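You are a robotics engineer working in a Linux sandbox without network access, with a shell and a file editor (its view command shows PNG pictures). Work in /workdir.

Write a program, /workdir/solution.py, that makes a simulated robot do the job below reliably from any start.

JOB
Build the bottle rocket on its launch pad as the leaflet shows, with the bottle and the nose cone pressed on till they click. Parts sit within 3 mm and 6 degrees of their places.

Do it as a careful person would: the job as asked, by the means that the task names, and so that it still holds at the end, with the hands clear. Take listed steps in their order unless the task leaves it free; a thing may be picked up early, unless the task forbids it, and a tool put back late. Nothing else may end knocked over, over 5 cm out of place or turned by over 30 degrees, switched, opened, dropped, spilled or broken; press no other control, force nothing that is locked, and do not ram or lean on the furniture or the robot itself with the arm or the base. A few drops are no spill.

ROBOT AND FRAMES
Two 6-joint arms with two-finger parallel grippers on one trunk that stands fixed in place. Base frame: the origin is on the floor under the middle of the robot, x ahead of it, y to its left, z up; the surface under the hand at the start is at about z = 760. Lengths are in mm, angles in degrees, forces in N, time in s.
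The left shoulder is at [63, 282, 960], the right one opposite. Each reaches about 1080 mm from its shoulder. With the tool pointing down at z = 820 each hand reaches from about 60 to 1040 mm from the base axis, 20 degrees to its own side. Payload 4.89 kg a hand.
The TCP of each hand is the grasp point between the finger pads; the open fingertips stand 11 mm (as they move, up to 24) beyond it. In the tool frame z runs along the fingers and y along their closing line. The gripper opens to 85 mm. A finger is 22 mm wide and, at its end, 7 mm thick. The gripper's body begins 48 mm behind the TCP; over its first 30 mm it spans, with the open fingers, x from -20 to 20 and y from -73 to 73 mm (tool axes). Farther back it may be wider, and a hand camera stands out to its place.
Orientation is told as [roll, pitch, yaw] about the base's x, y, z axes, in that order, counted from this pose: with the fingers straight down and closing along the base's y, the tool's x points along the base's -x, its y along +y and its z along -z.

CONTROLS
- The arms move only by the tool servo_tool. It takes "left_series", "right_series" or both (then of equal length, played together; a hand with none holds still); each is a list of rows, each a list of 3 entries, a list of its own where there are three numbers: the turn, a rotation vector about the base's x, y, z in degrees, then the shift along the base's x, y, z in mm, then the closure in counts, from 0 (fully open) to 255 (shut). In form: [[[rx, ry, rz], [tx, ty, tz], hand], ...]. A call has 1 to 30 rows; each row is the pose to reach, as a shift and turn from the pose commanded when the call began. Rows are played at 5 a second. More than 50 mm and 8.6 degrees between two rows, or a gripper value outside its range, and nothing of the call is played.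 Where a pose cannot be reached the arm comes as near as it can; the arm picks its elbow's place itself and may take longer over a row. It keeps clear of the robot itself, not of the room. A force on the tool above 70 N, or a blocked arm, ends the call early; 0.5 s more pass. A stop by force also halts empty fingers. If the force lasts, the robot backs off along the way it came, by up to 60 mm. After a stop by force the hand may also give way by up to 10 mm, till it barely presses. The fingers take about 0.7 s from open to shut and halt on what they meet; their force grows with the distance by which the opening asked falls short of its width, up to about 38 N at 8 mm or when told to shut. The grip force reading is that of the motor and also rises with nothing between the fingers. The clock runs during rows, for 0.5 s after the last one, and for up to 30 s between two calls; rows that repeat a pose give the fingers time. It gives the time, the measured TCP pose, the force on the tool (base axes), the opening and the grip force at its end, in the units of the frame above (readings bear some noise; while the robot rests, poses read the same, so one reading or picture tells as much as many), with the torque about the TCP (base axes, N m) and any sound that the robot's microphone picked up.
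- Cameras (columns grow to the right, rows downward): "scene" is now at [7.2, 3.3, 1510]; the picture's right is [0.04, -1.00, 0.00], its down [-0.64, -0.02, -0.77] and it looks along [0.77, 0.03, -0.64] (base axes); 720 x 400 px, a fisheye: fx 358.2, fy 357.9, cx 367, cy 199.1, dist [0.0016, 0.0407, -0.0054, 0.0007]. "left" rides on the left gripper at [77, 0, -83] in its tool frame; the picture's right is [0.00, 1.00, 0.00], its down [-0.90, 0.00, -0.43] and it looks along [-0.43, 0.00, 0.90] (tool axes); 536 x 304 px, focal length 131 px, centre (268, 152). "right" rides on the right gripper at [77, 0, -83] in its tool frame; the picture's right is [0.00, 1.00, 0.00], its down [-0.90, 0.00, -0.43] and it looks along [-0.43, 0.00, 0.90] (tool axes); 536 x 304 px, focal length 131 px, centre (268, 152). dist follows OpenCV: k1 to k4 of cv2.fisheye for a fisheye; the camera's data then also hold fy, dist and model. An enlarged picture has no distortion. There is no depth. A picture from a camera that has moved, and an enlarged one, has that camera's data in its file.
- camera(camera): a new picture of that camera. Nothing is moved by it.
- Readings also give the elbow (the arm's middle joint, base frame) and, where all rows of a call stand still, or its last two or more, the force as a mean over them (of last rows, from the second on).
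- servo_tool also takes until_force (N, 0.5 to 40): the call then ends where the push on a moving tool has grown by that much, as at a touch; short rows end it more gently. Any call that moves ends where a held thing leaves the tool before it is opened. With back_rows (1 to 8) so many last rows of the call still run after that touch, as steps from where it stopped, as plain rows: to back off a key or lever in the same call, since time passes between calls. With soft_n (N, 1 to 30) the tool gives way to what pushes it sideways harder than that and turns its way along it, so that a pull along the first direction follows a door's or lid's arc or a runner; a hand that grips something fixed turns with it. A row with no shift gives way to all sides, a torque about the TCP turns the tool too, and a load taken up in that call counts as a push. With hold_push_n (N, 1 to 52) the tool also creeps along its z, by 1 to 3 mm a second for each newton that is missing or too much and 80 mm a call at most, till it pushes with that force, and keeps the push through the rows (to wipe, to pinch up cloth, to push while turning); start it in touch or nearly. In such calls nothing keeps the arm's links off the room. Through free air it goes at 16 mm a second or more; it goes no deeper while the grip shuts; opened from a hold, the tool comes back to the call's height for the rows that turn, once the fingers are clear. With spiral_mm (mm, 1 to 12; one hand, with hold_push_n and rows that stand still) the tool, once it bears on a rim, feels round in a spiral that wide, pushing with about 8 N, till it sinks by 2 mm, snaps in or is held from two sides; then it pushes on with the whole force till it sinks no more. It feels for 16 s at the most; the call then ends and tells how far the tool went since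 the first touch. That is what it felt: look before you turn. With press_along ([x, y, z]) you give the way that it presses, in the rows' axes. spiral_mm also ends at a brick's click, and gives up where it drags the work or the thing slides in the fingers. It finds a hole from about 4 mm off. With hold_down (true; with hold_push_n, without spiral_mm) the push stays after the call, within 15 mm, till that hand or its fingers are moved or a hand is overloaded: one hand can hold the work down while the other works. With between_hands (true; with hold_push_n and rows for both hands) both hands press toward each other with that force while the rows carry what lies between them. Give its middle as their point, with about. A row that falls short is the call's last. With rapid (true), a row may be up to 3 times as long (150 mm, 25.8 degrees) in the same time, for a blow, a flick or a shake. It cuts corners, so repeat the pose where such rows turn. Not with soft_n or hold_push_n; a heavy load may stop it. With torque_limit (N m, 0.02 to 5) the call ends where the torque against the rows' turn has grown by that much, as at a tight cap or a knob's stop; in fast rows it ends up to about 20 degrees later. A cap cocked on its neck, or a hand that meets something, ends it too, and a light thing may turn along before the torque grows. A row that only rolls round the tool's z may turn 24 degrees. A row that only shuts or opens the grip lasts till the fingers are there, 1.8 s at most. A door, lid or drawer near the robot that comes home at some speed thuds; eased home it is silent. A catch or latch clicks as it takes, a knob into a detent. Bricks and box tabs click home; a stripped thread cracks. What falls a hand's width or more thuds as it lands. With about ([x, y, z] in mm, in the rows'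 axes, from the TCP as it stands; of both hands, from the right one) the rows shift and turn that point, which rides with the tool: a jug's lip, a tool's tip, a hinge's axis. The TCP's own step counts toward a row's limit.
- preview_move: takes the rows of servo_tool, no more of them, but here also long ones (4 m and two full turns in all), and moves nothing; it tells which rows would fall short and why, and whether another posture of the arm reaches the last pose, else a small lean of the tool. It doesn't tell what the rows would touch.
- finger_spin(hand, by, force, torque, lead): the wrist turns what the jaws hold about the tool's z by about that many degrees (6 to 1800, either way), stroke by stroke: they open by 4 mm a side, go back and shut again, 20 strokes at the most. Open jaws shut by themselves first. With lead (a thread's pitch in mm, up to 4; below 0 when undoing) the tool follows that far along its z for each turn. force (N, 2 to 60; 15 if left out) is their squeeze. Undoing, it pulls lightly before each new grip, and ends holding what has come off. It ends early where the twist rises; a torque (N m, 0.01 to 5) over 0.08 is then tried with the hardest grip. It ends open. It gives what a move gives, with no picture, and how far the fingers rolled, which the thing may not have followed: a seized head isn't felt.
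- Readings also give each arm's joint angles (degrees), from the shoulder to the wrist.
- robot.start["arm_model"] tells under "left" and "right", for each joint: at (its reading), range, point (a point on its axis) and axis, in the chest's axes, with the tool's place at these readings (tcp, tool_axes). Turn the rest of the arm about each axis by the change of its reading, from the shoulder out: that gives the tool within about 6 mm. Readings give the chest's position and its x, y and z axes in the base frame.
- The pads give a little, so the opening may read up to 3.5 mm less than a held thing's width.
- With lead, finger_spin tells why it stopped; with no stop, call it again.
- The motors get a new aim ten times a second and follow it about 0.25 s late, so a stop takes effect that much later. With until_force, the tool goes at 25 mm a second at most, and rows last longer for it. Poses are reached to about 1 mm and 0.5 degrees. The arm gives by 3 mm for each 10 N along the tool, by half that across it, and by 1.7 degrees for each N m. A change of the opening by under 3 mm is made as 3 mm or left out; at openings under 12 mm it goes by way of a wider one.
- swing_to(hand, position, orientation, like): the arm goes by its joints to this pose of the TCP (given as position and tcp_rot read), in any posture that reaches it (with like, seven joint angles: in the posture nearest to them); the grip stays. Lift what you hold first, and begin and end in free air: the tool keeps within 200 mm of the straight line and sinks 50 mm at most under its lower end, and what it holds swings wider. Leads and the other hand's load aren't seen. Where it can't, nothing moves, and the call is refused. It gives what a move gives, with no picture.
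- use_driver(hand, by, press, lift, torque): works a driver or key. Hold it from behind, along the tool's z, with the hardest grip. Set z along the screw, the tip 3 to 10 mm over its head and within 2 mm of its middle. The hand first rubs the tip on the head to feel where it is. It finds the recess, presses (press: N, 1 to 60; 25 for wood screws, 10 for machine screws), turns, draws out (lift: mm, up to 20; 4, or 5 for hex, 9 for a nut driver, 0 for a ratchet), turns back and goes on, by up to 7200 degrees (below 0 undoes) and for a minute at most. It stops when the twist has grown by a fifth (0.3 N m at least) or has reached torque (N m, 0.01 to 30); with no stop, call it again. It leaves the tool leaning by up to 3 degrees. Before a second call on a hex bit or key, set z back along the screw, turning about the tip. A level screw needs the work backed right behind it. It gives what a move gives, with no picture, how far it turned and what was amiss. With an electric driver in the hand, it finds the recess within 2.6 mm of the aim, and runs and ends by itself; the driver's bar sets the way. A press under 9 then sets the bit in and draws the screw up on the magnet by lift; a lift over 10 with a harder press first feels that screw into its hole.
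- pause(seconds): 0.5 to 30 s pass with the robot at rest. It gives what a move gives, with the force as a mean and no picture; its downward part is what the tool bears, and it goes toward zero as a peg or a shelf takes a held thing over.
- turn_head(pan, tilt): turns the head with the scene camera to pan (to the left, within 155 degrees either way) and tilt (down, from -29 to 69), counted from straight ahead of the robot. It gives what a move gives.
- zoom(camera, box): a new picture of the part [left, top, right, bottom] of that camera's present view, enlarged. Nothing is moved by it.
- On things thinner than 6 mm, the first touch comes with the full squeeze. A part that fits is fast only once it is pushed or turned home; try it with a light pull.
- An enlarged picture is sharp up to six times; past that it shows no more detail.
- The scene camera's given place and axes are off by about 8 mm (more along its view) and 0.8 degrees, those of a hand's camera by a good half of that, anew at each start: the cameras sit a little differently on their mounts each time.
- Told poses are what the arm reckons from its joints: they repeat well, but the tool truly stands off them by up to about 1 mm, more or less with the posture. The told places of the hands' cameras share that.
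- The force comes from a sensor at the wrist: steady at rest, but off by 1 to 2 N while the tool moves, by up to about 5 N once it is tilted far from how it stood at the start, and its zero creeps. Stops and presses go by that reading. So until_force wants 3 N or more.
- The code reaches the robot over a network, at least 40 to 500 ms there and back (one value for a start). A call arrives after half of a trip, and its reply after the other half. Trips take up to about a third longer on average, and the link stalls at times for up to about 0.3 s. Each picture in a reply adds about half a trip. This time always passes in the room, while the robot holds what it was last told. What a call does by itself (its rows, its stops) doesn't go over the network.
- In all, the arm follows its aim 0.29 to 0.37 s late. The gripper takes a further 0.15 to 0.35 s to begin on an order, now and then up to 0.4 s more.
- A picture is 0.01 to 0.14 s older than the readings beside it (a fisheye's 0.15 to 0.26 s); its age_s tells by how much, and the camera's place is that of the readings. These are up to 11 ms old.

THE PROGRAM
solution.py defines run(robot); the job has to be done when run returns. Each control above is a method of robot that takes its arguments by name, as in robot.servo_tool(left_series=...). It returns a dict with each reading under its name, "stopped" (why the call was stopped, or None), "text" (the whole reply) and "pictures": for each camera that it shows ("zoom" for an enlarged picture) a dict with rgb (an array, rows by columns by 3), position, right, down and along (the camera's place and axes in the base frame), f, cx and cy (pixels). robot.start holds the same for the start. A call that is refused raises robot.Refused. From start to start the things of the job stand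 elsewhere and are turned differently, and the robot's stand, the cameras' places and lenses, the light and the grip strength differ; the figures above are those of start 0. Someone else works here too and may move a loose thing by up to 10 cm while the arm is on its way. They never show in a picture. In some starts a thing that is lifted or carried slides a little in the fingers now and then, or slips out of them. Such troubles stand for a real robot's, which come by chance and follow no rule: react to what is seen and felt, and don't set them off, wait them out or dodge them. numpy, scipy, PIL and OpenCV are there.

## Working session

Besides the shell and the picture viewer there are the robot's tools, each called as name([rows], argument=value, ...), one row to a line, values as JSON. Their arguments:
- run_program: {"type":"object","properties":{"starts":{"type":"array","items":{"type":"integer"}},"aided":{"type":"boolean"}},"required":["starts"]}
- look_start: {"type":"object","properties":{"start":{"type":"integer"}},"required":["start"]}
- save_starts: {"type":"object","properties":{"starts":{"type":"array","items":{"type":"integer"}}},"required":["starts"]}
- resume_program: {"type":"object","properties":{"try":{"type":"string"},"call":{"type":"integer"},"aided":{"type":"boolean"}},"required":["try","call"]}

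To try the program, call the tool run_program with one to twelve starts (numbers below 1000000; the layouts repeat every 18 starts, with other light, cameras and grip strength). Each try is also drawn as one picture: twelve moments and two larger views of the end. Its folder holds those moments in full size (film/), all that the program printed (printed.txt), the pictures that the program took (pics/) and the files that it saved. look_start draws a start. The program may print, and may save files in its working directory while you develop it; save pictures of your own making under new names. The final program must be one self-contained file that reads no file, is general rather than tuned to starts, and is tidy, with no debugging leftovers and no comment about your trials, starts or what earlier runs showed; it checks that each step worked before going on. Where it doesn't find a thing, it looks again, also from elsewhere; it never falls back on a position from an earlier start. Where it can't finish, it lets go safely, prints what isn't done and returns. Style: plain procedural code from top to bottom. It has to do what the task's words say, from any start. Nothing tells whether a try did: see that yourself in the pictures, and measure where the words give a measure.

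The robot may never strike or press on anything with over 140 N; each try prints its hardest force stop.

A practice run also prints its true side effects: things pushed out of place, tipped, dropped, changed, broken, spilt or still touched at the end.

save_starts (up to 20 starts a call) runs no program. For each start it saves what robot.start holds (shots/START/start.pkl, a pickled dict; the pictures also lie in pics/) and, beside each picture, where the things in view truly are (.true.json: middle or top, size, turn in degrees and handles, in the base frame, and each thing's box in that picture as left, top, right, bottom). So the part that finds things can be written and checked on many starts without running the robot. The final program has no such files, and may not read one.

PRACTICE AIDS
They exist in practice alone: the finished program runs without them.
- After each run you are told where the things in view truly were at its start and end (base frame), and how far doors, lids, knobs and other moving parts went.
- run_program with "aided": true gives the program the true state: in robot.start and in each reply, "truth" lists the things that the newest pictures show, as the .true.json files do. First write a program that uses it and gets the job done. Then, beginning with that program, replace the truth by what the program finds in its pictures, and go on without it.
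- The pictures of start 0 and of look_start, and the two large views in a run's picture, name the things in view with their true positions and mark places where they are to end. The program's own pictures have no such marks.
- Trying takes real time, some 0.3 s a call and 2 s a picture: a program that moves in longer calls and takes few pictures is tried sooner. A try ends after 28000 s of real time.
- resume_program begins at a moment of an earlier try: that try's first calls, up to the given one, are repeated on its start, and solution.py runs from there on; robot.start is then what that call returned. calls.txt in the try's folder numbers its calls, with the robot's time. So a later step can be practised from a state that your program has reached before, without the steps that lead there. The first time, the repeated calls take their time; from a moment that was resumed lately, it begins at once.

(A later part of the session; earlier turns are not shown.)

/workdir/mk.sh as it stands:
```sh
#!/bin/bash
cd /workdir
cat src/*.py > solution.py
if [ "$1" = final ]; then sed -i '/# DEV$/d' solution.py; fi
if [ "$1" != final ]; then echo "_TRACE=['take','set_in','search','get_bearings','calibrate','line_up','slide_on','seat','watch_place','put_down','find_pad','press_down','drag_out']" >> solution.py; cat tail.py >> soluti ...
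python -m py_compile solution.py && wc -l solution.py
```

```bash
cd /workdir && ./mk.sh final && grep -n -i "DEV\|report\|truth\|_TRACE\|open(" solution.py; awk 'length>120' solution.py; wc -l solution.py; sed -n 1,420p solution.py
```

```text
1644 solution.py
1644 solution.py
"""Build the bottle rocket: collar, two red fins, two yellow fins, bottle, nose cone.

Lengths are in mm, angles in degrees. A pose is a 4 x 4 matrix. Parts are found by
fitting the outlines of their models to the pictures of the hand cameras.
"""
import itertools

import cv2
import numpy as np
from scipy.spatial.distance import cdist
from scipy.spatial.transform import Rotation

X, Y, Z = np.eye(3)


# ---------------------------------------------------------------- poses

def shift(x, y=0.0, z=0.0):
    pose = np.eye(4)
    pose[:3, 3] = x if np.ndim(x) else (x, y, z)
    return pose


def turn(axis, angle=1.0):
    pose = np.eye(4)
    pose[:3, :3] = Rotation.from_rotvec(np.asarray(axis, float) * angle, degrees=True).as_matrix()
    return pose


def inv(pose):
    return np.linalg.inv(pose)


def apply(pose, points):
    return np.asarray(points, float) @ pose[:3, :3].T + pose[:3, 3]


def rotvec(pose):
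    return Rotation.from_matrix(pose[:3, :3]).as_rotvec(degrees=True)


def norm(v):
    return np.linalg.norm(v, axis=-1)


def heading(v):
    return np.degrees(np.arctan2(v[1], v[0]))


def angle_between(a, b):
    return np.degrees(np.arctan2(norm(np.cross(a, b)), np.dot(a, b)))


def swing(a, b):
    """The least turn that takes the direction a to b."""
    axis = np.cross(a, b)
    return turn(axis / max(norm(axis), 1e-9), angle_between(a, b))


def raised(pose, height):
    return shift(0, 0, height) @ pose


def best_of(options):
    """The option with the highest merit, which is its first entry; None if none is possible."""
    return max((option for option in options if option[0] > -np.inf), key=lambda option: option[0], default=None)


def pointing(yaw=0.0, lean=0.0):
    """Tool turned by yaw, its fingers leaning from straight down toward that heading."""
    return turn(Z, yaw) @ turn(Y, 180.0 - lean)


# ---------------------------------------------------------------- the parts and the gripper

def box(xs, ys, zs):
    return np.array(list(itertools.product(xs, ys, zs)), float)


def lathe(*profile):
    """A round convex body from pairs of radius and height."""
    a = np.linspace(0, 2 * np.pi, 48, endpoint=False)
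    return np.vstack([np.c_[r * np.cos(a), r * np.sin(a), np.full(len(a), z)] for r, z in profile])


def four_times(pieces):
    return [apply(turn(Z, a), piece) for a in (0, 90, 180, 270) for piece in pieces]


def fingertip(opening):
    """How far the finger pads reach beyond the TCP."""
    return 24.6 - 13.5 * (opening / 85.0) ** 2.5


def finger_pieces(opening):
    half, tip, pieces = opening / 2 + 0.1, fingertip(opening), []
    corner = [(6.2 + 4.75 * np.cos(a), 4.75 - 4.75 * np.sin(a)) for a in np.linspace(0, np.pi / 2, 5)]
    back = ((3, 6.4), (12, 6.4), (13.55, 11.7), (13.55, 36), (3, 36))
    for side in (1, -1):
        pieces.append(np.array([(e * x, side * (half + y), tip - z) for x, z in corner + [(10.95, 36)]
                                for y in (0, 6.6) for e in (1, -1)]))
        pieces.append(np.array([(x, side * (half + y), tip - z) for y, z in back for x in (6.9, -6.9)]))
    return pieces


TABLE, BOARD = 760.0, 769.0
MOUNT = shift(77, 0, -83) @ turn(Y, -25.5) @ turn(Z, 90)

# Each part's frame has its origin at the foot of the part as it stands in the rocket, z up.
DECK = 28.9
PAD = [lathe((62, 0), (62, DECK - 2.7), (59.3, DECK)), lathe((10, DECK), (10, 83), (8, 85))]
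PEG_TOP = [lathe((8.1, 85))]
SLOT = [box((19, 29.33), (s * 5.43, s * 7.88), (43.45,)) for s in (1, -1)] \
    + [box((26.95, 29.33), (s * 3.06, s * 7.88), (43.45,)) for s in (1, -1)] \
    + [box((19, 21), (-7.88, 7.88), (43.45,))]
COLLAR_TOP = [lathe((20.6, 45))] + four_times(SLOT)
BORE = [lathe((13.9, 42.6))]
COLLAR_FOOT = [lathe((20.6, 0))] + four_times([box((19, 29.33), (-7.88, 7.88), (0,))])
PEG_HOLE = [lathe((10.7, 0))]
END_FOR_END = shift(0, 0, 45) @ turn(X, 180)
COLLAR = [lathe((20.6, 0), (20.6, 45))] + four_times([box((19, 29.33), (-7.88, 7.88), (0, 43.45))])
# A fin's origin is under the middle of its spine; x points to its tip.
FIN = [box((-2.4, 2.4), (-4.8, 4.8), (0, 40.4)),
       np.array([(x, y, z) for x, z in ((1.4, 3), (1.9, 40.4), (16, 62), (49.9, 20.1), (49.9, 0))
                 for y in (-2.4, 2.4)])]
CONE = [lathe((28.55, 0), (28.55, 20), (28.1, 30), (26.3, 40), (23.3, 50), (19.5, 58), (15.3, 64),
              (11.1, 68), (7.3, 70.5), (0, 72))]
LABEL_RADIUS, LABEL_ENDS = 26.4, (60.0, 125.0)
LABEL = [lathe(*[(LABEL_RADIUS, z) for z in LABEL_ENDS])]
BOTTLE = [lathe((14, 0), (14, 25)), lathe((14, 25), (LABEL_RADIUS, 52), (LABEL_RADIUS, 147))]
SHAPES = {"pad": PAD, "collar": COLLAR, "fin": FIN, "bottle": BOTTLE, "cone": CONE}
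# The ways, in a part's frame, that point down when it rests on a level surface.
FOOTINGS = {"collar": [-Z, Z, *lathe((1, 0))[::6]], "fin": [-Z, (0.05, 1, 0), (0.05, -1, 0)],
            "bottle": [], "cone": [-Z]}

# For keeping clear, everything is a set of balls: rows of x, y, z and radius.
BALLS = {
    "pad": np.array([(0, 0, z, 11) for z in (45, 60, 75)] + [(0, 0, 0, 40)]
                    + [(*p, 17) for p in lathe((47, 14))[::3]] + [(*p, 7) for p in lathe((56, 23))]),
    "collar": np.array([(0, 0, 22, 27)] + [(*p, 10) for p in lathe((21, 9), (21, 22), (21, 36))[::12]]),
    "fin": np.array([(x, 0, z, 6) for x, z in ((1, 5), (1, 20), (1, 36), (9, 46), (16, 56), (26, 43),
                                               (36, 30), (45, 18), (45, 5), (23, 5), (18, 28))]),
    "holder": np.array([(x, y, 8, 5) for x in (13, 19, 25, 31, 37) for y in (-3, 3)]),
    "bottle": np.array([(0, 0, 10, 14), (0, 0, 25, 16), (0, 0, 42, 21)]
                       + [(0, 0, z, 27) for z in (62, 77, 92, 107, 122)] + [(*p, 10) for p in lathe((16, 138))[::6]]),
    "cone": np.array([(0, 0, 10, 30), (0, 0, 26, 29), (0, 0, 40, 26), (0, 0, 54, 18)]),
}


def gripper_balls(opening):
    half, tip = opening / 2, fingertip(opening)
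    side = [(x, half + 3, tip - z, 5) for x in (-6.5, 6.5) for z in (5, 14, 24, 34)]
    side += [(0, half + 8, tip - z, 7.5) for z in (13, 23, 33)]
    side += [(0, half + 13, tip - 44, 13), (0, half + 17, tip - 58, 16), (0, half / 2 + 33, -70, 20),
             (0, 20, -70, 21)]
    body = [(0, 0, -105, 42), (0, 0, -150, 45), (0, 0, -195, 48), (79, 0, -92, 27), (55, 0, -115, 18)]
    return np.array(side + [(x, -y, z, r) for x, y, z, r in side] + body)


def balls_at(pose, balls):
    return np.c_[apply(pose, balls[:, :3]), balls[:, 3]]


# ---------------------------------------------------------------- pictures

def project(view, points):
    q = apply(inv(view["camera"]), points)
    return q[..., :2] / np.maximum(q[..., 2:], 1.0) * view["f"] + view["centre"]


def in_picture(view, pixels, margin=0):
    return ((pixels > margin) & (pixels < np.array(view["rgb"].shape[1::-1]) - 1 - margin)).all(-1)


def on_level(view, pixels, height):
    """Where the rays through these pixels reach that height."""
    q = (np.asarray(pixels, float) - view["centre"]) / view["f"]
    rays = np.concatenate([q, np.ones_like(q[..., :1])], -1) @ view["camera"][:3, :3].T
    eye = view["camera"][:3, 3]
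    return eye + rays * (height - eye[2]) / np.minimum(rays[..., 2:], -0.05)


def sample(image, pixels):
    pixels = pixels.astype(np.float32)
    return cv2.remap(image, pixels[..., 0], pixels[..., 1], cv2.INTER_LINEAR,
                     borderMode=cv2.BORDER_REPLICATE)


def tone(view, name):
    """A picture that is high where the named colour is, scaled to the exposure."""
    if name.startswith("not "):
        return -tone(view, name[4:])
    if name not in view:
        rgb = cv2.GaussianBlur(view["rgb"].astype(np.float32), (0, 0), 0.7)
        if name in ("pale", "colourless"):
            rgb *= 255 / rgb[rgb.min(2) >= np.percentile(rgb.min(2), 97)].mean(0)
        r, g, b = cv2.split(rgb)
        high, low = np.maximum(np.maximum(r, g), b), np.minimum(np.minimum(r, g), b)
        level = float(np.percentile(low, 99.5) if name in ("white", "pale", "colourless") else np.percentile(high, 90))
        view[name] = {
            "red": r - g - 1.5 * np.maximum(b - g, 0),
            "yellow": np.minimum(r, 1.6 * g) - b,
            "blue": 2 * (b - np.maximum(r, g)),
            "pink": np.minimum(r, b) - g,
            "grey": low - high,
            "white": low,
            "pale": 2 * low - high,
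            "colourless": 6 * low - 5 * high,
            "bright": high,
        }[name] / max(level, 1.0)
    return view[name]


def hue(view, name):
    """Like tone, but the same in light and shade."""
    return tone(view, name) / (tone(view, "bright") + 0.09)


def hidden_by_fingers(view, points):
    """Which points lie behind the fingers of the camera's own hand."""
    to_tool = inv(view["tool"])
    eye = apply(to_tool, view["camera"][:3, 3])
    rays = apply(to_tool, points) - eye + 1e-9
    hidden = np.zeros(len(rays), bool)
    half, tip = view["opening"] / 2, fingertip(view["opening"])
    for low, high in (((-12, half + 0.5, -90), (12, half + 7, tip + 1)),
                      ((-12, half + 5, -90), (12, half + 14, tip - 7)),
                      ((-20, half + 1, -90), (20, half + 32, tip - 35)),
                      ((-21, 0, -150), (21, 75, -50))):
        for side in (1, -1):
            a, b = ((np.multiply(c, (1, side, 1)) - eye) / rays for c in (low, high))
            enter, leave = np.minimum(a, b).max(1), np.maximum(a, b).min(1)
            hidden |= (enter < leave) & (enter < 1) & (leave > 0)
    return hidden


def silhouette(view, pieces, pose):
    mask = np.zeros(view["rgb"].shape[:2], np.uint8)
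    for piece in pieces:
        hull = cv2.convexHull((project(view, apply(pose, piece)) * 16).astype(np.int32))
        cv2.fillConvexPoly(mask, hull, 1, shift=4)
    return mask


def area_of(view, pieces, pose, margin):
    """The silhouette, grown by that many mm."""
    depth = max(apply(inv(view["camera"]) @ pose, np.vstack(pieces).mean(0))[2], 60)
    size = 2 * int(np.ceil(margin * view["f"] / depth)) + 1
    return cv2.dilate(silhouette(view, pieces, pose), np.ones((size, size)))


def outline(view, pieces, pose):
    """Points of the model on its outline in this view, with the outward normals in the picture."""
    points, normals = [], []
    for piece in pieces:
        pixels = project(view, apply(pose, piece))
        a = cv2.convexHull(pixels.astype(np.float32), returnPoints=False).ravel()
        b = np.roll(a, -1)
        sides = pixels[b] - pixels[a]
        lengths = norm(sides) + 1e-9
        ends = np.cumsum(lengths)
        marks = np.arange(1.0, ends[-1], max(3.0, ends[-1] / 500))
        k = np.searchsorted(ends, marks)
        part = (1 - (ends[k] - marks) / lengths[k])[:, None]
        points.append(piece[a[k]] * (1 - part) + piece[b[k]] * part)
        normals.append(sides[k, ::-1] * (1, -1) / lengths[k, None])
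    points, normals = np.vstack(points), np.vstack(normals)
    pixels = project(view, apply(pose, points))
    keep = in_picture(view, pixels, 3)
    if keep.any():
        keep &= sample(silhouette(view, pieces, pose), (pixels + 2.5 * normals)[None])[0] == 0
    return points[keep], normals[keep]


def find_edges(image, pixels, normals, reach):
    """For each pixel: how far along its normal the picture falls most steeply, and by how much."""
    steps = np.arange(-reach - 3, reach + 3.01, 0.5)
    profile = sample(image, pixels[:, None] + normals[:, None] * steps[:, None])
    fall = profile[:, :-4] - profile[:, 4:]
    steps = steps[2:-2]
    k = (fall * np.exp(-0.5 * (steps / (reach + 1)) ** 2))[:, 4:-4].argmax(1) + 4
    rows, near = np.arange(len(k))[:, None], k[:, None] + np.arange(-4, 5)
    peak = np.maximum(fall[rows, near] - 0.5 * fall[rows, k[:, None]], 0) + 1e-9
    drop = profile[rows, k[:, None] - 3] - profile[rows, k[:, None] + 7]
    return (peak * steps[near]).sum(1) / peak.sum(1), drop[:, 0]


def fit(layers, pose, spread, reach=4.0, above=-np.inf, fingers_hide=True):
    """Move a model till its outlines lie on the edges in the views.

    Each layer is a view, convex pieces and their colour. spread tells how far the pose may be
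    off along and about its own axes; reach is how far edges are sought at first; only the
    outlines above that height count. Returns the pose and the share of them that found an edge.
    """
    start, spread = pose, np.asarray(spread, float)
    for reach in np.maximum(reach * np.array([1, 1, 0.6, 0.35, 0.2, 0.1, 0.1]), 0.5):
        rows, gaps, scales, strong = [], [], [], []
        for view, pieces, colour in layers:
            points, normals = outline(view, pieces, pose)
            seen = apply(pose, points)[:, 2] > above
            if fingers_hide:
                seen &= ~hidden_by_fingers(view, apply(pose, points))
            if "covered" in view and len(points):
                seen &= sample(view["covered"], project(view, apply(pose, points))[None])[0] == 0
            points, normals = points[seen], normals[seen]
            if len(points) < 5:
                continue
            pixels = project(view, apply(pose, points))
            per_mm = view["f"] / max(np.median(apply(inv(view["camera"]) @ pose, points)[:, 2]), 30)
            width = max(2.0, np.round(reach * per_mm))
            gap, drop = find_edges(tone(view, colour), pixels, normals, width)
            nudges = [shift(a * 0.01) for a in (X, Y, Z)] + [turn(a, 0.01) for a in (X, Y, Z)]
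            rows.append(np.stack([((project(view, apply(pose @ n, points)) - pixels) * normals).sum(1)
                                  for n in nudges], 1) / 0.01)
            gaps.append(gap)
            scales.append(np.full(len(gap), max(0.7, width / 3)))
            strong.append(drop > 0.07)
        if not rows:
            return start, 0.0
        rows, gaps, scales, strong = map(np.concatenate, (rows, gaps, scales, strong))
        moved = inv(start) @ pose
        moved, step = np.r_[moved[:3, 3], rotvec(moved)], np.zeros(6)
        for _ in range(6):
            weight = strong / (1 + ((gaps - rows @ step) / scales) ** 2) / (2 * scales) ** 2 * min(1, 60 / len(gaps))
            step = np.linalg.solve((rows.T * weight) @ rows + np.diag(spread ** -2),
                                   (rows.T * weight) @ gaps - moved / spread ** 2)
        pose = pose @ shift(step[:3]) @ turn(step[3:])
    return pose, float(np.mean(strong & (abs(gaps - rows @ step) < 1.5)))


# ---------------------------------------------------------------- finding things in a picture

SCENE = {}      # "mat": front x, right y, left y; "leaflet": foot x, right y, left y
LOOSE = {}      # name: poses of the parts that are still to be taken
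BUILT = {}      # step: pose of the pad and of each part on it
LAST_SEEN = {}  # name: where such a part was last seen or felt
FIXTURES = {}   # balls over the fins' holders and over the boards near a fallen part
STANDING = (5, 5, 0.3, 0.05, 0.05, 8)    # how far an upright part may be off, along and about its axes
PATCH_AREAS = {"collar": (300, 8000), "fin": (120, 6000), "cone": (1500, 15000), "bottle": (500, 15000)}


def kind_of(name):
    return "fin" if "fin" in name else name


def colour_of(name):
    return {"cone": "red", "bottle": "blue", "collar": "pale", "pad": "grey"}.get(name, name.split()[0])


def middle_of(name, pose):
    return apply(pose, {"pad": (0, 0, 35), "collar": (0, 0, 28), "fin": (18, 0, 28), "bottle": (0, 0, 92),
                        "cone": (0, 0, 34)}[kind_of(name)])


def is_upright(pose):
    return angle_between(pose[:3, 2], Z) < 6


def known_parts():
    return [(name, pose) for name in LOOSE for pose in LOOSE[name]] + list(BUILT.items())


def layers_of(name, view, pose):
    """The outlines that the part shows in that view: convex pieces and their colour."""
    kind, eye = kind_of(name), apply(inv(pose), view["camera"][:3, 3])
    if kind == "bottle":
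        rims = [z for z, way in zip(LABEL_ENDS, (-1, 1)) if (eye[2] - z) * way > 8]
        return [(LABEL, "blue")] + [([lathe((LABEL_RADIUS, z))], "not blue") for z in rims]
    if kind == "pad":
        return [(PAD, "grey"), (PEG_TOP, "white")]
    if kind == "collar" and eye[2] > 45 + 0.4 * norm(eye[:2]):
        return [(COLLAR_TOP, "white"), (COLLAR, "white"), (BORE, "not white")]
    if kind == "collar" and eye[2] < -0.8 * norm(eye[:2]):
        return [(COLLAR_FOOT, "white"), (COLLAR, "white"), (PEG_HOLE, "not white")]
    return [(SHAPES[kind], colour_of(name))]


def measure(views, name, pose, spread, reach=4.0, about=np.eye(4), above=-np.inf, narrowed=1.0):
    """Fit the part from a pose near the true one. Returns its pose and the share of its edges seen.

    The spread counts in the part's frame moved by about; along that frame's y it may be narrowed.
    """
    layers = [(view, [apply(inv(about), piece) * (1, narrowed, 1) for piece in pieces], colour)
              for view in views for pieces, colour in layers_of(name, view, pose)]
    fitted, share = fit(layers, pose @ about, spread, reach, above)
    fitted = fitted @ inv(about)
    if name in ("pad", "bottle", "cone"):
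        fitted = fitted @ turn(Z, -heading((inv(pose) @ fitted)[:3, 0]))
    return fitted, share


def measure_resting(view, name, pose, reach=4.0):
    """Fit a part that stands or lies loose. A holder may hide a fin's foot."""
    if is_upright(pose):
        return measure([view], name, pose, STANDING, reach, above=pose[2, 3] + 13 if "fin" in name else -np.inf)
    spread = (4, 4, 4, 6, 6, 6) if name == "bottle" else (4, 4, 0.7, 1, 1, 6)
    return measure([view], name, pose, spread, reach, inv(pose) @ shift(middle_of(name, pose)))


def behind_leaflet(points):
    """How far the points lie behind the plane of the leaflet, which leans back by 30 degrees."""
    return (np.asarray(points) - (SCENE["leaflet"][0], 0, TABLE)) @ (0.866, 0, -0.5)


def hidden_by_leaflet(view, points):
    """Whether the leaflet stands between the camera and these points, or nearly so."""
    eye, y, depth = view["camera"][:3, 3], points[..., 1], behind_leaflet(points)
    crossing = y + (eye[1] - y) * depth / np.maximum(depth - behind_leaflet(eye), 1)
    return (depth > -4) & (crossing > SCENE["leaflet"][1] - 10) & (crossing < SCENE["leaflet"][2] + 10)


def in_work_area(view, points):
    """Whether a part seen at these points could be a real one and not a drawing on the leaflet."""
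    x, y = points[..., 0], points[..., 1]
    front, right, left = SCENE["mat"]
    bare = 350 * (x < front - 15)
    near = (x > front - 350) & (x < front + 330) & (y > right - 60 - bare) & (y < left + 20 + bare)
    return near & ~hidden_by_leaflet(view, points)
```

```bash
cd /workdir && sed -n 420,900p solution.py
```

```text
def plan_view(view, height):
    """A 1 mm grid over the work area at that height, its pixels, and where the view covers it."""
    front, right, left = SCENE["mat"]
    xs, ys = np.arange(front - 300, front + 400), np.arange(right - 150, left + 150)
    grid = np.stack(np.broadcast_arrays(xs[:, None], ys, height), -1)
    pixels = project(view, grid)
    return grid, pixels, in_picture(view, pixels)


def ring_mean(image, inner, outer):
    r = np.hypot(*np.mgrid[-outer:outer + 1, -outer:outer + 1])
    kernel = ((r >= inner) & (r <= outer)).astype(np.float32)
    return cv2.filter2D(image, -1, kernel / kernel.sum())


def peaks(score, grid, least, count=3):
    score, found = score.copy(), []
    while len(found) < count and score.max() > least:
        i, j = np.unravel_index(score.argmax(), score.shape)
        found.append((float(score[i, j]), grid[i, j]))
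        score[max(i - 40, 0):i + 40, max(j - 40, 0):j + 40] = 0
    return found


def find_mat(views):
    points = []
    for view in views:
        pink = cv2.erode((hue(view, "pink") > 0.15).astype(np.uint8), np.ones((3, 3)))
        points.append(on_level(view, np.argwhere(pink)[:, ::-1], TABLE))
    points = np.vstack(points)
    points = points[norm(points[:, :2]) < 1400]
    if len(points) < 300:
        return None
    front = np.percentile(points[:, 0], 1)
    return (front, *np.percentile(points[points[:, 0] < front + 200, 1], (0.5, 99.5)))


def find_leaflet(views):
    """The foot of the leaflet: the longest straight edge at which the mat gives way to paper."""
    edge = mat = False
    front, right, left = SCENE["mat"]
    for view in views:
        grid, pixels, covered = plan_view(view, TABLE)
        covered &= (grid[..., 0] > front + 100) & (grid[..., 1] > right) & (grid[..., 1] < left)
        paper = covered & (sample(hue(view, "grey"), pixels) > -0.3) & (sample(tone(view, "white"), pixels) > 0.45)
        pink = covered & (sample(hue(view, "pink"), pixels) > 0.15)
        edge |= paper[8:] & pink[:-8]
        mat |= pink
    length = np.convolve(edge.sum(1), np.ones(5) / 5, "same")
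    if length.max() < 120:
        return None
    row = length.argmax() + 4
    ys, middle = grid[0, mat[row + 8], 1], np.median(grid[0, edge[row - 4], 1])
    return grid[row, 0, 0], max(ys[ys < middle], default=right), min(ys[ys > middle], default=left)


def colour_gains(view):
    """The gains that take out the camera's colour cast, by which the leaflet's paper is a warm white."""
    foot, right, left = SCENE["leaflet"]
    page = apply(shift(foot, 0, TABLE) @ turn(Y, 30), box([0], np.arange(right + 5, left - 5, 4), range(5, 170, 4)))
    colours = sample(view["rgb"], project(view, page)[None])[0]
    paper = np.median(colours[colours.min(1) >= np.percentile(colours.min(1), 60)], 0)
    gains = np.array([1.07, 1, 0.97]) * paper.mean() / np.maximum(paper, 1)
    return np.clip(gains, 0.8, 1.25) if paper.min() < 250 else np.ones(3)


def spot_pad(view):
    grid, pixels, covered = plan_view(view, TABLE + DECK - 2)
    white = sample(tone(view, "white"), pixels)
    grey = ((sample(hue(view, "grey"), pixels) > -0.22) & (white > 0.25) & (white < 0.82) & covered).astype(np.float32)
    score = (ring_mean(grey, 0, 58) - ring_mean(grey, 66, 78)) * in_work_area(view, grid)
    return [(s, shift(p[0], p[1], TABLE)) for s, p in peaks(score, grid, 0.35)]


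def spot_collar(view):
    found = []
    for level in (BOARD, TABLE):
        grid, pixels, covered = plan_view(view, level + 45)
        white = sample(tone(view, "white"), pixels) * covered
        around = np.maximum(ring_mean(white, 0, 11), ring_mean(white, 23, 34))
        score = (ring_mean(white, 16, 19) - around) * in_work_area(view, grid)
        score *= ring_mean(covered.astype(np.float32), 0, 30) > 0.98
        for s, p in peaks(score, grid, 0.12):
            poses = [shift(p[0], p[1], level) @ turn(Z, a) for a in range(-45, 45, 5)]
            lit = [tone(view, "white")[silhouette(view, COLLAR_TOP, q) > 0].mean() for q in poses]
            found.append((s, poses[np.argmax(lit)]))
    return found


def resting_poses(kind):
    """How a part may stand or lie, with its middle over the origin."""
    if kind == "cone":
        return [shift(0, 0, BOARD), shift(0, 0, TABLE)]
    if kind == "fin":
        return [turn(Z, a) @ shift(-20, 0, BOARD) for a in range(0, 360, 10)]
    lying = shift(0, 0, BOARD + 24) @ turn(Y, 92) @ shift(0, 0, -np.mean(LABEL_ENDS))
    return [shift(0, 0, BOARD)] + [turn(Z, a) @ lying for a in range(0, 180, 10)]


def coloured_area(view, name, pose):
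    """The pixels that show the part's colour if it is at that pose."""
    masks = [silhouette(view, pieces, pose) for pieces, _ in layers_of(name, view, pose)]
    return masks[0] & (sum(masks[1:]) == 0)


def colour_mask(view, name):
    colour = colour_of(name)
    if colour == "pale":
        mask = (tone(view, "colourless") > 0.18) & (tone(view, "white") > 0.4)
    else:
        mask = hue(view, colour) > {"red": 0.42, "yellow": 0.55, "blue": 0.4}[colour]
    return (mask & (hue(view, "red") < 0.42) if colour == "yellow" else mask).astype(np.uint8)


def patches_in(view, name, mask):
    """The outlines of those patches of the mask whose size suits the part."""
    least, most = PATCH_AREAS[kind_of(name)]
    found = []
    for contour in cv2.findContours(mask, cv2.RETR_EXTERNAL, cv2.CHAIN_APPROX_NONE)[0]:
        area = cv2.contourArea(contour)
        depth = apply(inv(view["camera"]), on_level(view, contour[:, 0].mean(0), TABLE + 30))[2]
        if area > 15 and least < area * (depth / view["f"]) ** 2 < most:
            found.append(contour[:, 0])
    return found


def centroid(mask):
    moments = cv2.moments(mask, True)
    return np.array([moments["m10"], moments["m01"]]) / max(moments["m00"], 1)


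def spot_coloured(view, name):
    """Match each patch of the part's colour with the part's silhouettes."""
    kind, mask, found = kind_of(name), colour_mask(view, name), []
    for contour in patches_in(view, name, mask):
        patch = cv2.drawContours(np.zeros_like(mask), [contour], 0, 1, -1)
        middle = centroid(patch)
        matches = []
        for rest in resting_poses(kind):
            centre = middle_of(name, rest)
            seen_at = on_level(view, middle, centre[2])
            if in_work_area(view, seen_at):
                pose = shift(seen_at - centre) @ rest
                pose = shift(seen_at - on_level(view, centroid(coloured_area(view, name, pose)), centre[2])) @ pose
                model = coloured_area(view, name, pose)
                matches.append((np.count_nonzero(model & patch) / np.count_nonzero(model | patch), pose))
        found += [m for m in sorted(matches, key=lambda m: -m[0])[:3] if m[0] > 0.45]
    return found


def spot(view, name):
    """Rough poses at which the part may be, the likeliest first."""
    found = spot_pad(view) if name == "pad" else spot_collar(view) if name == "collar" else spot_coloured(view, name)
    return [pose for _, pose in sorted(found, key=lambda f: -f[0])]


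def stars_point_up(view, pose):
    """From -1 to 1: whether the stars on the label point along z, as they do toward the bottle's base."""
    eye = apply(inv(pose), view["camera"][:3, 3])
    arcs, zs = np.meshgrid(np.arange(-30, 30, 0.4), np.arange(LABEL_ENDS[0] + 1, LABEL_ENDS[1] - 1, 0.4))
    a = np.arctan2(eye[1], eye[0]) + arcs / LABEL_RADIUS
    skin = np.stack([LABEL_RADIUS * np.cos(a), LABEL_RADIUS * np.sin(a), zs], -1)
    blue = sample(hue(view, "blue"), project(view, apply(pose, skin)))
    count, labels, stats, _ = cv2.connectedComponentsWithStats((blue < 0.5 * np.median(blue)).astype(np.uint8))
    rim = set(np.r_[labels[0], labels[-1], labels[:, 0], labels[:, -1]])
    votes = []
    for k in set(range(1, count)) - rim:
        if 150 < stats[k, cv2.CC_STAT_AREA] < 900:
            star = (zs + 1j * arcs)[labels == k]
            star -= star.mean()
            votes.append((star ** 5).sum().real / (abs(star) ** 5).sum())
    return float(np.mean(votes)) if len(votes) >= 2 else 0.0


def recognise(view, name):
    """Exact poses of the parts of that name in a close view, the best fitting first."""
    found = []
    for pose in spot(view, name)[:9]:
        pose, share = measure_resting(view, name, pose, 6)
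        pose, share = measure_resting(view, name, pose, 2)
        if name == "bottle" and not is_upright(pose):
            up = stars_point_up(view, pose)
            pose = pose if up > 0 else pose @ shift(0, 0, sum(LABEL_ENDS)) @ turn(X, 180)
            share *= abs(up) > 0.15
        if in_picture(view, project(view, middle_of(name, pose)), 30):
            found.append((share, pose))
    best = []
    for share, pose in sorted(found, key=lambda f: -f[0]):
        if share > 0.5 and all(norm(middle_of(name, pose) - middle_of(name, q)) > 25 for q in best):
            best.append(pose)
    return best


def stray_patches(view, name):
    """Patches of the part's colour that neither a known part nor the leaflet accounts for."""
    mask = colour_mask(view, name)
    if name == "collar":
        mask &= ~hidden_by_leaflet(view, on_level(view, np.indices(mask.shape[::-1]).T, TABLE))
    for other, pose in known_parts():
        if colour_of(other) == colour_of(name) or (other, name) == ("bottle", "collar"):
            mask &= 1 - area_of(view, SHAPES[kind_of(other)], pose, 2.5)
        elif (other, name) == ("pad", "collar"):
            deck, peg = (area_of(view, [piece], pose, 2.5) for piece in PAD)
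            mask &= 1 - (peg | deck & (tone(view, "white") < 0.75))
    return [patch for patch in patches_in(view, name, mask)
            if in_work_area(view, on_level(view, patch, TABLE + 10)).mean() > 0.2]


def match_hulls(views, patches, name):
    """Rough poses, turned any way, at which the part's hull is most like its patch in each view."""
    sights = [(view["camera"][:3, 3], on_level(view, patch.mean(0), TABLE)) for view, patch in zip(views, patches)]
    across = [np.eye(3) - np.outer(b - a, b - a) / norm(b - a) ** 2 for a, b in sights]
    centre = np.linalg.solve(sum(across), sum(m @ a for m, (a, _) in zip(across, sights)))
    middle = middle_of(name, np.eye(4))
    corners = np.vstack(SHAPES[kind_of(name)])[::5 if name == "cone" else 1] - middle
    turns = Rotation.random(5000, 0).as_matrix()
    points = centre + corners @ turns.transpose(0, 2, 1)
    ways = lathe((1, 0))[::2, :2]
    gaps = np.hstack([(patch @ ways.T).max(0) - (project(view, points) @ ways.T).max(1)
                      for view, patch in zip(views, patches)])
    rows = np.vstack([ways @ (project(view, centre + np.eye(3)) - project(view, centre)).T for view in views])
    offsets = gaps @ np.linalg.pinv(rows).T
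    poses = []
    for k in np.argsort(abs(gaps - offsets @ rows.T).mean(1))[:24]:
        poses.append(shift(centre + offsets[k] - turns[k] @ middle))
        poses[-1][:3, :3] = turns[k]
    return poses


def lowest_point(name, pose):
    return apply(pose, np.vstack(SHAPES[kind_of(name)]))[:, 2].min()


def match_collar(views, point):
    """Rough resting poses near the point at which the collar's outline lies best on the edges in the views.

    This also finds it in front of white paper, where it makes no patch of its own.
    """
    rests = [turn(Z, a) @ end for a in range(0, 90, 10) for end in (np.eye(4), END_FOR_END)]
    rests += [turn(Z, a) @ turn(Y, 90) @ turn(Z, roll) for a in range(0, 360, 10) for roll in (0, 45)]
    offsets, found = box(range(-36, 37, 3), range(-36, 37, 3), (0, BOARD - TABLE)), []
    for rest in rests:
        pose = shift(*(point - middle_of("collar", rest))[:2], TABLE - lowest_point("collar", rest)) @ rest
        contrast = np.zeros(len(offsets))
        for view in views:
            points, normals = outline(view, COLLAR, pose)
            if len(points):
                pixels = project(view, apply(pose, points[::2]) + offsets[:, None])
                inner, outer = (sample(tone(view, "pale"), pixels + side * normals[::2]) for side in (-5, 5))
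                contrast += np.clip(inner - outer, -0.1, 0.2).mean(1)
        found.append((contrast.max(), shift(offsets[contrast.argmax()]) @ pose))
    return [pose for _, pose in sorted(found, key=lambda f: -f[0])[:12]]


def resting_near(name, pose):
    """Poses near this one at which the part rests on the table, a board or the pad's deck."""
    about = shift(middle_of(name, pose))
    for face in FOOTINGS[kind_of(name)]:
        normal = pose[:3, :3] @ face
        if angle_between(normal, -Z) < 12:
            pose = about @ swing(normal, -Z) @ inv(about) @ pose
    lowest = lowest_point(name, pose)
    return [raised(pose, level - lowest) for level in (TABLE, BOARD, TABLE + DECK) if abs(level - lowest) < 10]


def measure_freely(views, name, pose):
    """Fit a part that may lie any way. Returns the fit's merit, in which upright counts as likelier, and the pose."""
    for reach in (6, 2):
        pose, share = measure(views, name, pose, (5, 5, 5, 15, 15, 15), reach, shift(middle_of(name, np.eye(4))))
    if share < 0.5 or lowest_point(name, pose) < TABLE - 10:
        return -np.inf, pose
    return share + 0.1 * pose[2, 2] * (name == "collar"), pose


def recognise_fallen(views, guesses, name):
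    """The exact pose of a part that may lie any way, from two close views; or None."""
    best = best_of(measure_freely(views, name, pose) for pose in guesses)
    if best is None:
        return None
    if name == "collar":
        best = best_of([best, measure_freely(views, name, best[1] @ END_FOR_END)])
    options = []
    for bonus, pose in [(0, best[1])] + [(0.1, pose) for pose in resting_near(name, best[1])]:
        fits = [measure_resting(view, name, pose) for view in views]
        options.append((bonus + np.mean([share for _, share in fits]), max(fits, key=lambda f: f[1])[0]))
    return best_of(options)[1]


def boards_around(views, name, pose):
    """Balls over what covers the mat round a fallen part: that is at least as high as a board."""
    front, right, left = SCENE["mat"]
    points = box(range(-70, 71, 5), range(-70, 71, 5), [BOARD]) + middle_of(name, pose) * (1, 1, 0)
    covered = (points[:, 0] > front + 6) & (points[:, 1] > right + 6) & (points[:, 1] < left - 6)
    for view in views:
        bare = (hue(view, "pink") > 0.12) | area_of(view, SHAPES[kind_of(name)], pose, 3)
        covered &= sample(bare.astype(np.uint8), project(view, points)[None])[0] == 0
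    return np.c_[points[covered] - 5 * Z, np.full(covered.sum(), 5.0)]


# ---------------------------------------------------------------- moving the arms

SIDE = {"left": 1, "right": -1}
OTHER = {"left": "right", "right": "left"}
READINGS = {}
CLOSURE = {"left": 0, "right": 0}
HELD = {}       # hand: name of the part and its pose in the tool frame
AIM = {}        # hand: the commanded pose while the tool is kept from it
SOUNDS = []


def call(robot, control, **arguments):
    reply = getattr(robot, control)(**arguments)
    READINGS.update(reply)
    SOUNDS.extend(reply["heard"].split(", ") if reply.get("heard") else [])
    return reply


def tool_pose(hand):
    pose = shift(READINGS[hand + "_position"])
    pose[:3, :3] = Rotation.from_euler("xyz", READINGS[hand + "_tcp_rot"], degrees=True).as_matrix()
    return pose @ pointing()


def opening_of(hand):
    return READINGS[hand + "_grip_width"]


def arm_at(hand, pose):
    """For a tool pose: the reach that is left over, the last joint's angle, and balls round the wrist."""
    side, axis = SIDE[hand], pose[:3, 2]
    base = np.array([60, 420 * side, 960.0])
    wrist = pose[:3, 3] - 242 * axis - base
    pan = np.arctan2(wrist[1], wrist[0]) + side * np.arcsin(134 / max(norm(wrist[:2]), 134))
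    across = np.array([-np.sin(pan), np.cos(pan), 0])
    link = np.cross(axis, across)
    knuckle = wrist - 100 * link / max(norm(link), 0.01)
    forearm = knuckle - across * (knuckle @ across)
    roll = -side * np.degrees(np.arctan2(link @ pose[:3, 1], -link @ pose[:3, 0]))
    spare = min(817.2 - norm(forearm), norm(forearm) - 280, 5 * (175 - abs(roll)), 200 * (norm(link) - 0.4))
    return spare, roll, np.c_[base + [wrist, knuckle, forearm], (60, 65, 65)]


def obstacles(hand, without=None):
    """Balls over the other hand, the fixtures, and all parts but the one at that pose."""
    other = OTHER[hand]
    arm = np.vstack([balls_at(tool_pose(other), hand_balls(other)), arm_at(other, tool_pose(other))[2]])
    parts = [balls_at(pose, BALLS[kind_of(name)]) for name, pose in known_parts() if pose is not without]
    return np.vstack([arm + (0, 0, 0, 15), *FIXTURES.values(), *parts])


def hand_balls(hand):
    """Balls over the gripper and its load, with room for that to slide down."""
    balls = [gripper_balls(opening_of(hand))]
    if hand in HELD:
        name, held = HELD[hand]
        balls += [balls_at(held @ shift(0, 0, -slid), BALLS[kind_of(name)]) for slid in (0, 15, 30)]
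    return np.vstack(balls)


def distance_to(*outside):
    """The distance from a block, given how far points lie outside each of its faces."""
    outside = np.stack(outside, -1)
    return norm(np.maximum(outside, 0)) + np.minimum(outside.max(-1), 0)


def room(hand, pose, balls, others):
    """The reach that is left over at a tool pose, and the least gap between the arm and the room.

    The table beside the mat is taken up by other things, some of them clear. It is kept off,
    but for a little way in need.
    """
    spare, _, wrist = arm_at(hand, pose)
    balls = np.vstack([balls_at(pose, balls), wrist])
    x, y, z, radii = balls.T
    gaps = [z - np.where(radii > 15, BOARD, TABLE), (cdist(balls[:, :3], others[:, :3]) - others[:, 3]).min(1)]
    if SCENE.get("mat"):
        front, right, left = SCENE["mat"]
        beside = distance_to(front - 15 - x, np.minimum(y - right, left - y) + 22, z - TABLE - 110)
        gaps.append(np.maximum(beside, radii + (beside - radii) / 6))
    if SCENE.get("leaflet"):
        _, right, left = SCENE["leaflet"]
        gaps.append(distance_to(-behind_leaflet(balls[:, :3]), right - y, y - left, z - TABLE - 270))
    return spare, (np.min(gaps, 0) - radii).min()


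def between(hand, a, b, step=30.0):
    """Poses along the straight way from a to b, turning so that the last joint stays in its range."""
    tilt = rotvec(swing(a[:3, 2], b[:3, 2]))
    shortest = heading((inv(turn(tilt) @ a) @ b)[:3, 0])
    for twist in (shortest, shortest - np.copysign(360, shortest)):
        count = int(np.ceil(max(norm(b[:3, 3] - a[:3, 3]) / step, np.hypot(norm(tilt), twist) / 7, 1)))
        poses = []
        for part in np.arange(1, count + 1) / count:
            poses.append(turn(tilt, part) @ a @ turn(Z, twist * part))
            poses[-1][:3, 3] = a[:3, 3] + (b[:3, 3] - a[:3, 3]) * part
        if abs(np.diff([arm_at(hand, pose)[1] for pose in [a] + poses])).max() < 180:
            break
    return poses


def play(robot, hand, poses, **options):
    """Take the tool through the poses and let it settle. Returns why it stopped early, or None."""
    poses, stopped = list(poses) + poses[-1:], None
    while poses and not stopped:
        here = AIM.pop(hand, tool_pose(hand))
        count = next((k for k, pose in enumerate(poses[:30]) if k and norm(rotvec(pose @ inv(here))) > 165), 30)
        rows = [[rotvec(pose @ inv(here)).tolist(), (pose[:3, 3] - here[:3, 3]).tolist(), CLOSURE[hand]]
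                for pose in poses[:count]]
        stopped = call(robot, "servo_tool", **{hand + "_series": rows}, **options)["stopped"]
        if not stopped and "until_force" in options and norm((poses[:count][-1] - tool_pose(hand))[:3, 3]) > 2:
            AIM[hand] = poses[:count][-1]
        poses = poses[count:]
    if stopped and "left the tool" in stopped:
        call(robot, "pause", seconds=1.5)
    return stopped


def move(robot, hand, goal, step=30.0, **options):
    return play(robot, hand, between(hand, tool_pose(hand), goal, step), **options)


def closure_for(opening):
    return int(np.clip((85.3 - opening) / 0.3345, 0, 255))


def set_opening(robot, hand, opening):
    closure = closure_for(opening)
    if closure != CLOSURE[hand]:
        CLOSURE[hand] = closure
        play(robot, hand, [tool_pose(hand)] * 4)


def within_reach(hand, pose):
    """The pose, drawn in toward the shoulder till the arm reaches it."""
    inward = np.array([60 - pose[0, 3], 420 * SIDE[hand] - pose[1, 3], 0])
    poses = [shift(inward / norm(inward) * distance) @ pose for distance in range(0, 200, 5)]
    return next((p for p in poses if arm_at(hand, p)[0] > 4), pose)


def travel(robot, hand, goal):
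    """Go to the goal by the lowest way that keeps clear. Returns why it stopped early, or None."""
    start, balls, others = tool_pose(hand), hand_balls(hand), obstacles(hand)
    ends = [room(hand, pose, balls, others)[1] for pose in (start, goal)]
    routes = [[]]
    for height, back in itertools.product((0, 30, 70, 120, 180), (0, 70, 160)):
        top = max(start[2, 3], goal[2, 3]) + height
        over_start, first, last, over_goal = (
            within_reach(hand, shift(-distance, 0, top - pose[2, 3]) @ pose)
            for pose, distance in ((start, 0), (start, back), (goal, back), (goal, 0)))
        routes += [[first], [last], [first, last]]
        if back:
            routes.append([over_start, first, last, over_goal])
    routes.sort(key=lambda route: norm(np.diff([p[:3, 3] for p in [start, *route, goal]], axis=0)).sum())
    best, best_slack = None, -np.inf
    for route in routes:
        legs = list(zip([start] + route, route + [goal]))
        slack = 0.0
        for pose in (pose for a, b in legs for pose in between(hand, a, b, 12)):
            spare, gap = room(hand, pose, balls, others)
            wanted = min(20, *(end - 2 + 0.2 * norm(pose[:3, 3] - p[:3, 3]) for end, p in zip(ends, (start, goal))))
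            slack = min(slack, spare, gap - wanted)
            if slack <= best_slack:
                break
        if slack > best_slack:
            best, best_slack = legs, slack
        if slack == 0:
            break
    if best_slack < -18:
        return "no clear way"
    return play(robot, hand, [pose for a, b in best for pose in between(hand, a, b)])


def park(robot, hand, lean=0.0):
    home = shift(520, 330 * SIDE[hand], 1000 + 2 * lean) @ pointing(0, lean)
    if norm(home[:3, 3] - tool_pose(hand)[:3, 3]) > 5:
        travel(robot, hand, home)


# ---------------------------------------------------------------- looking
```

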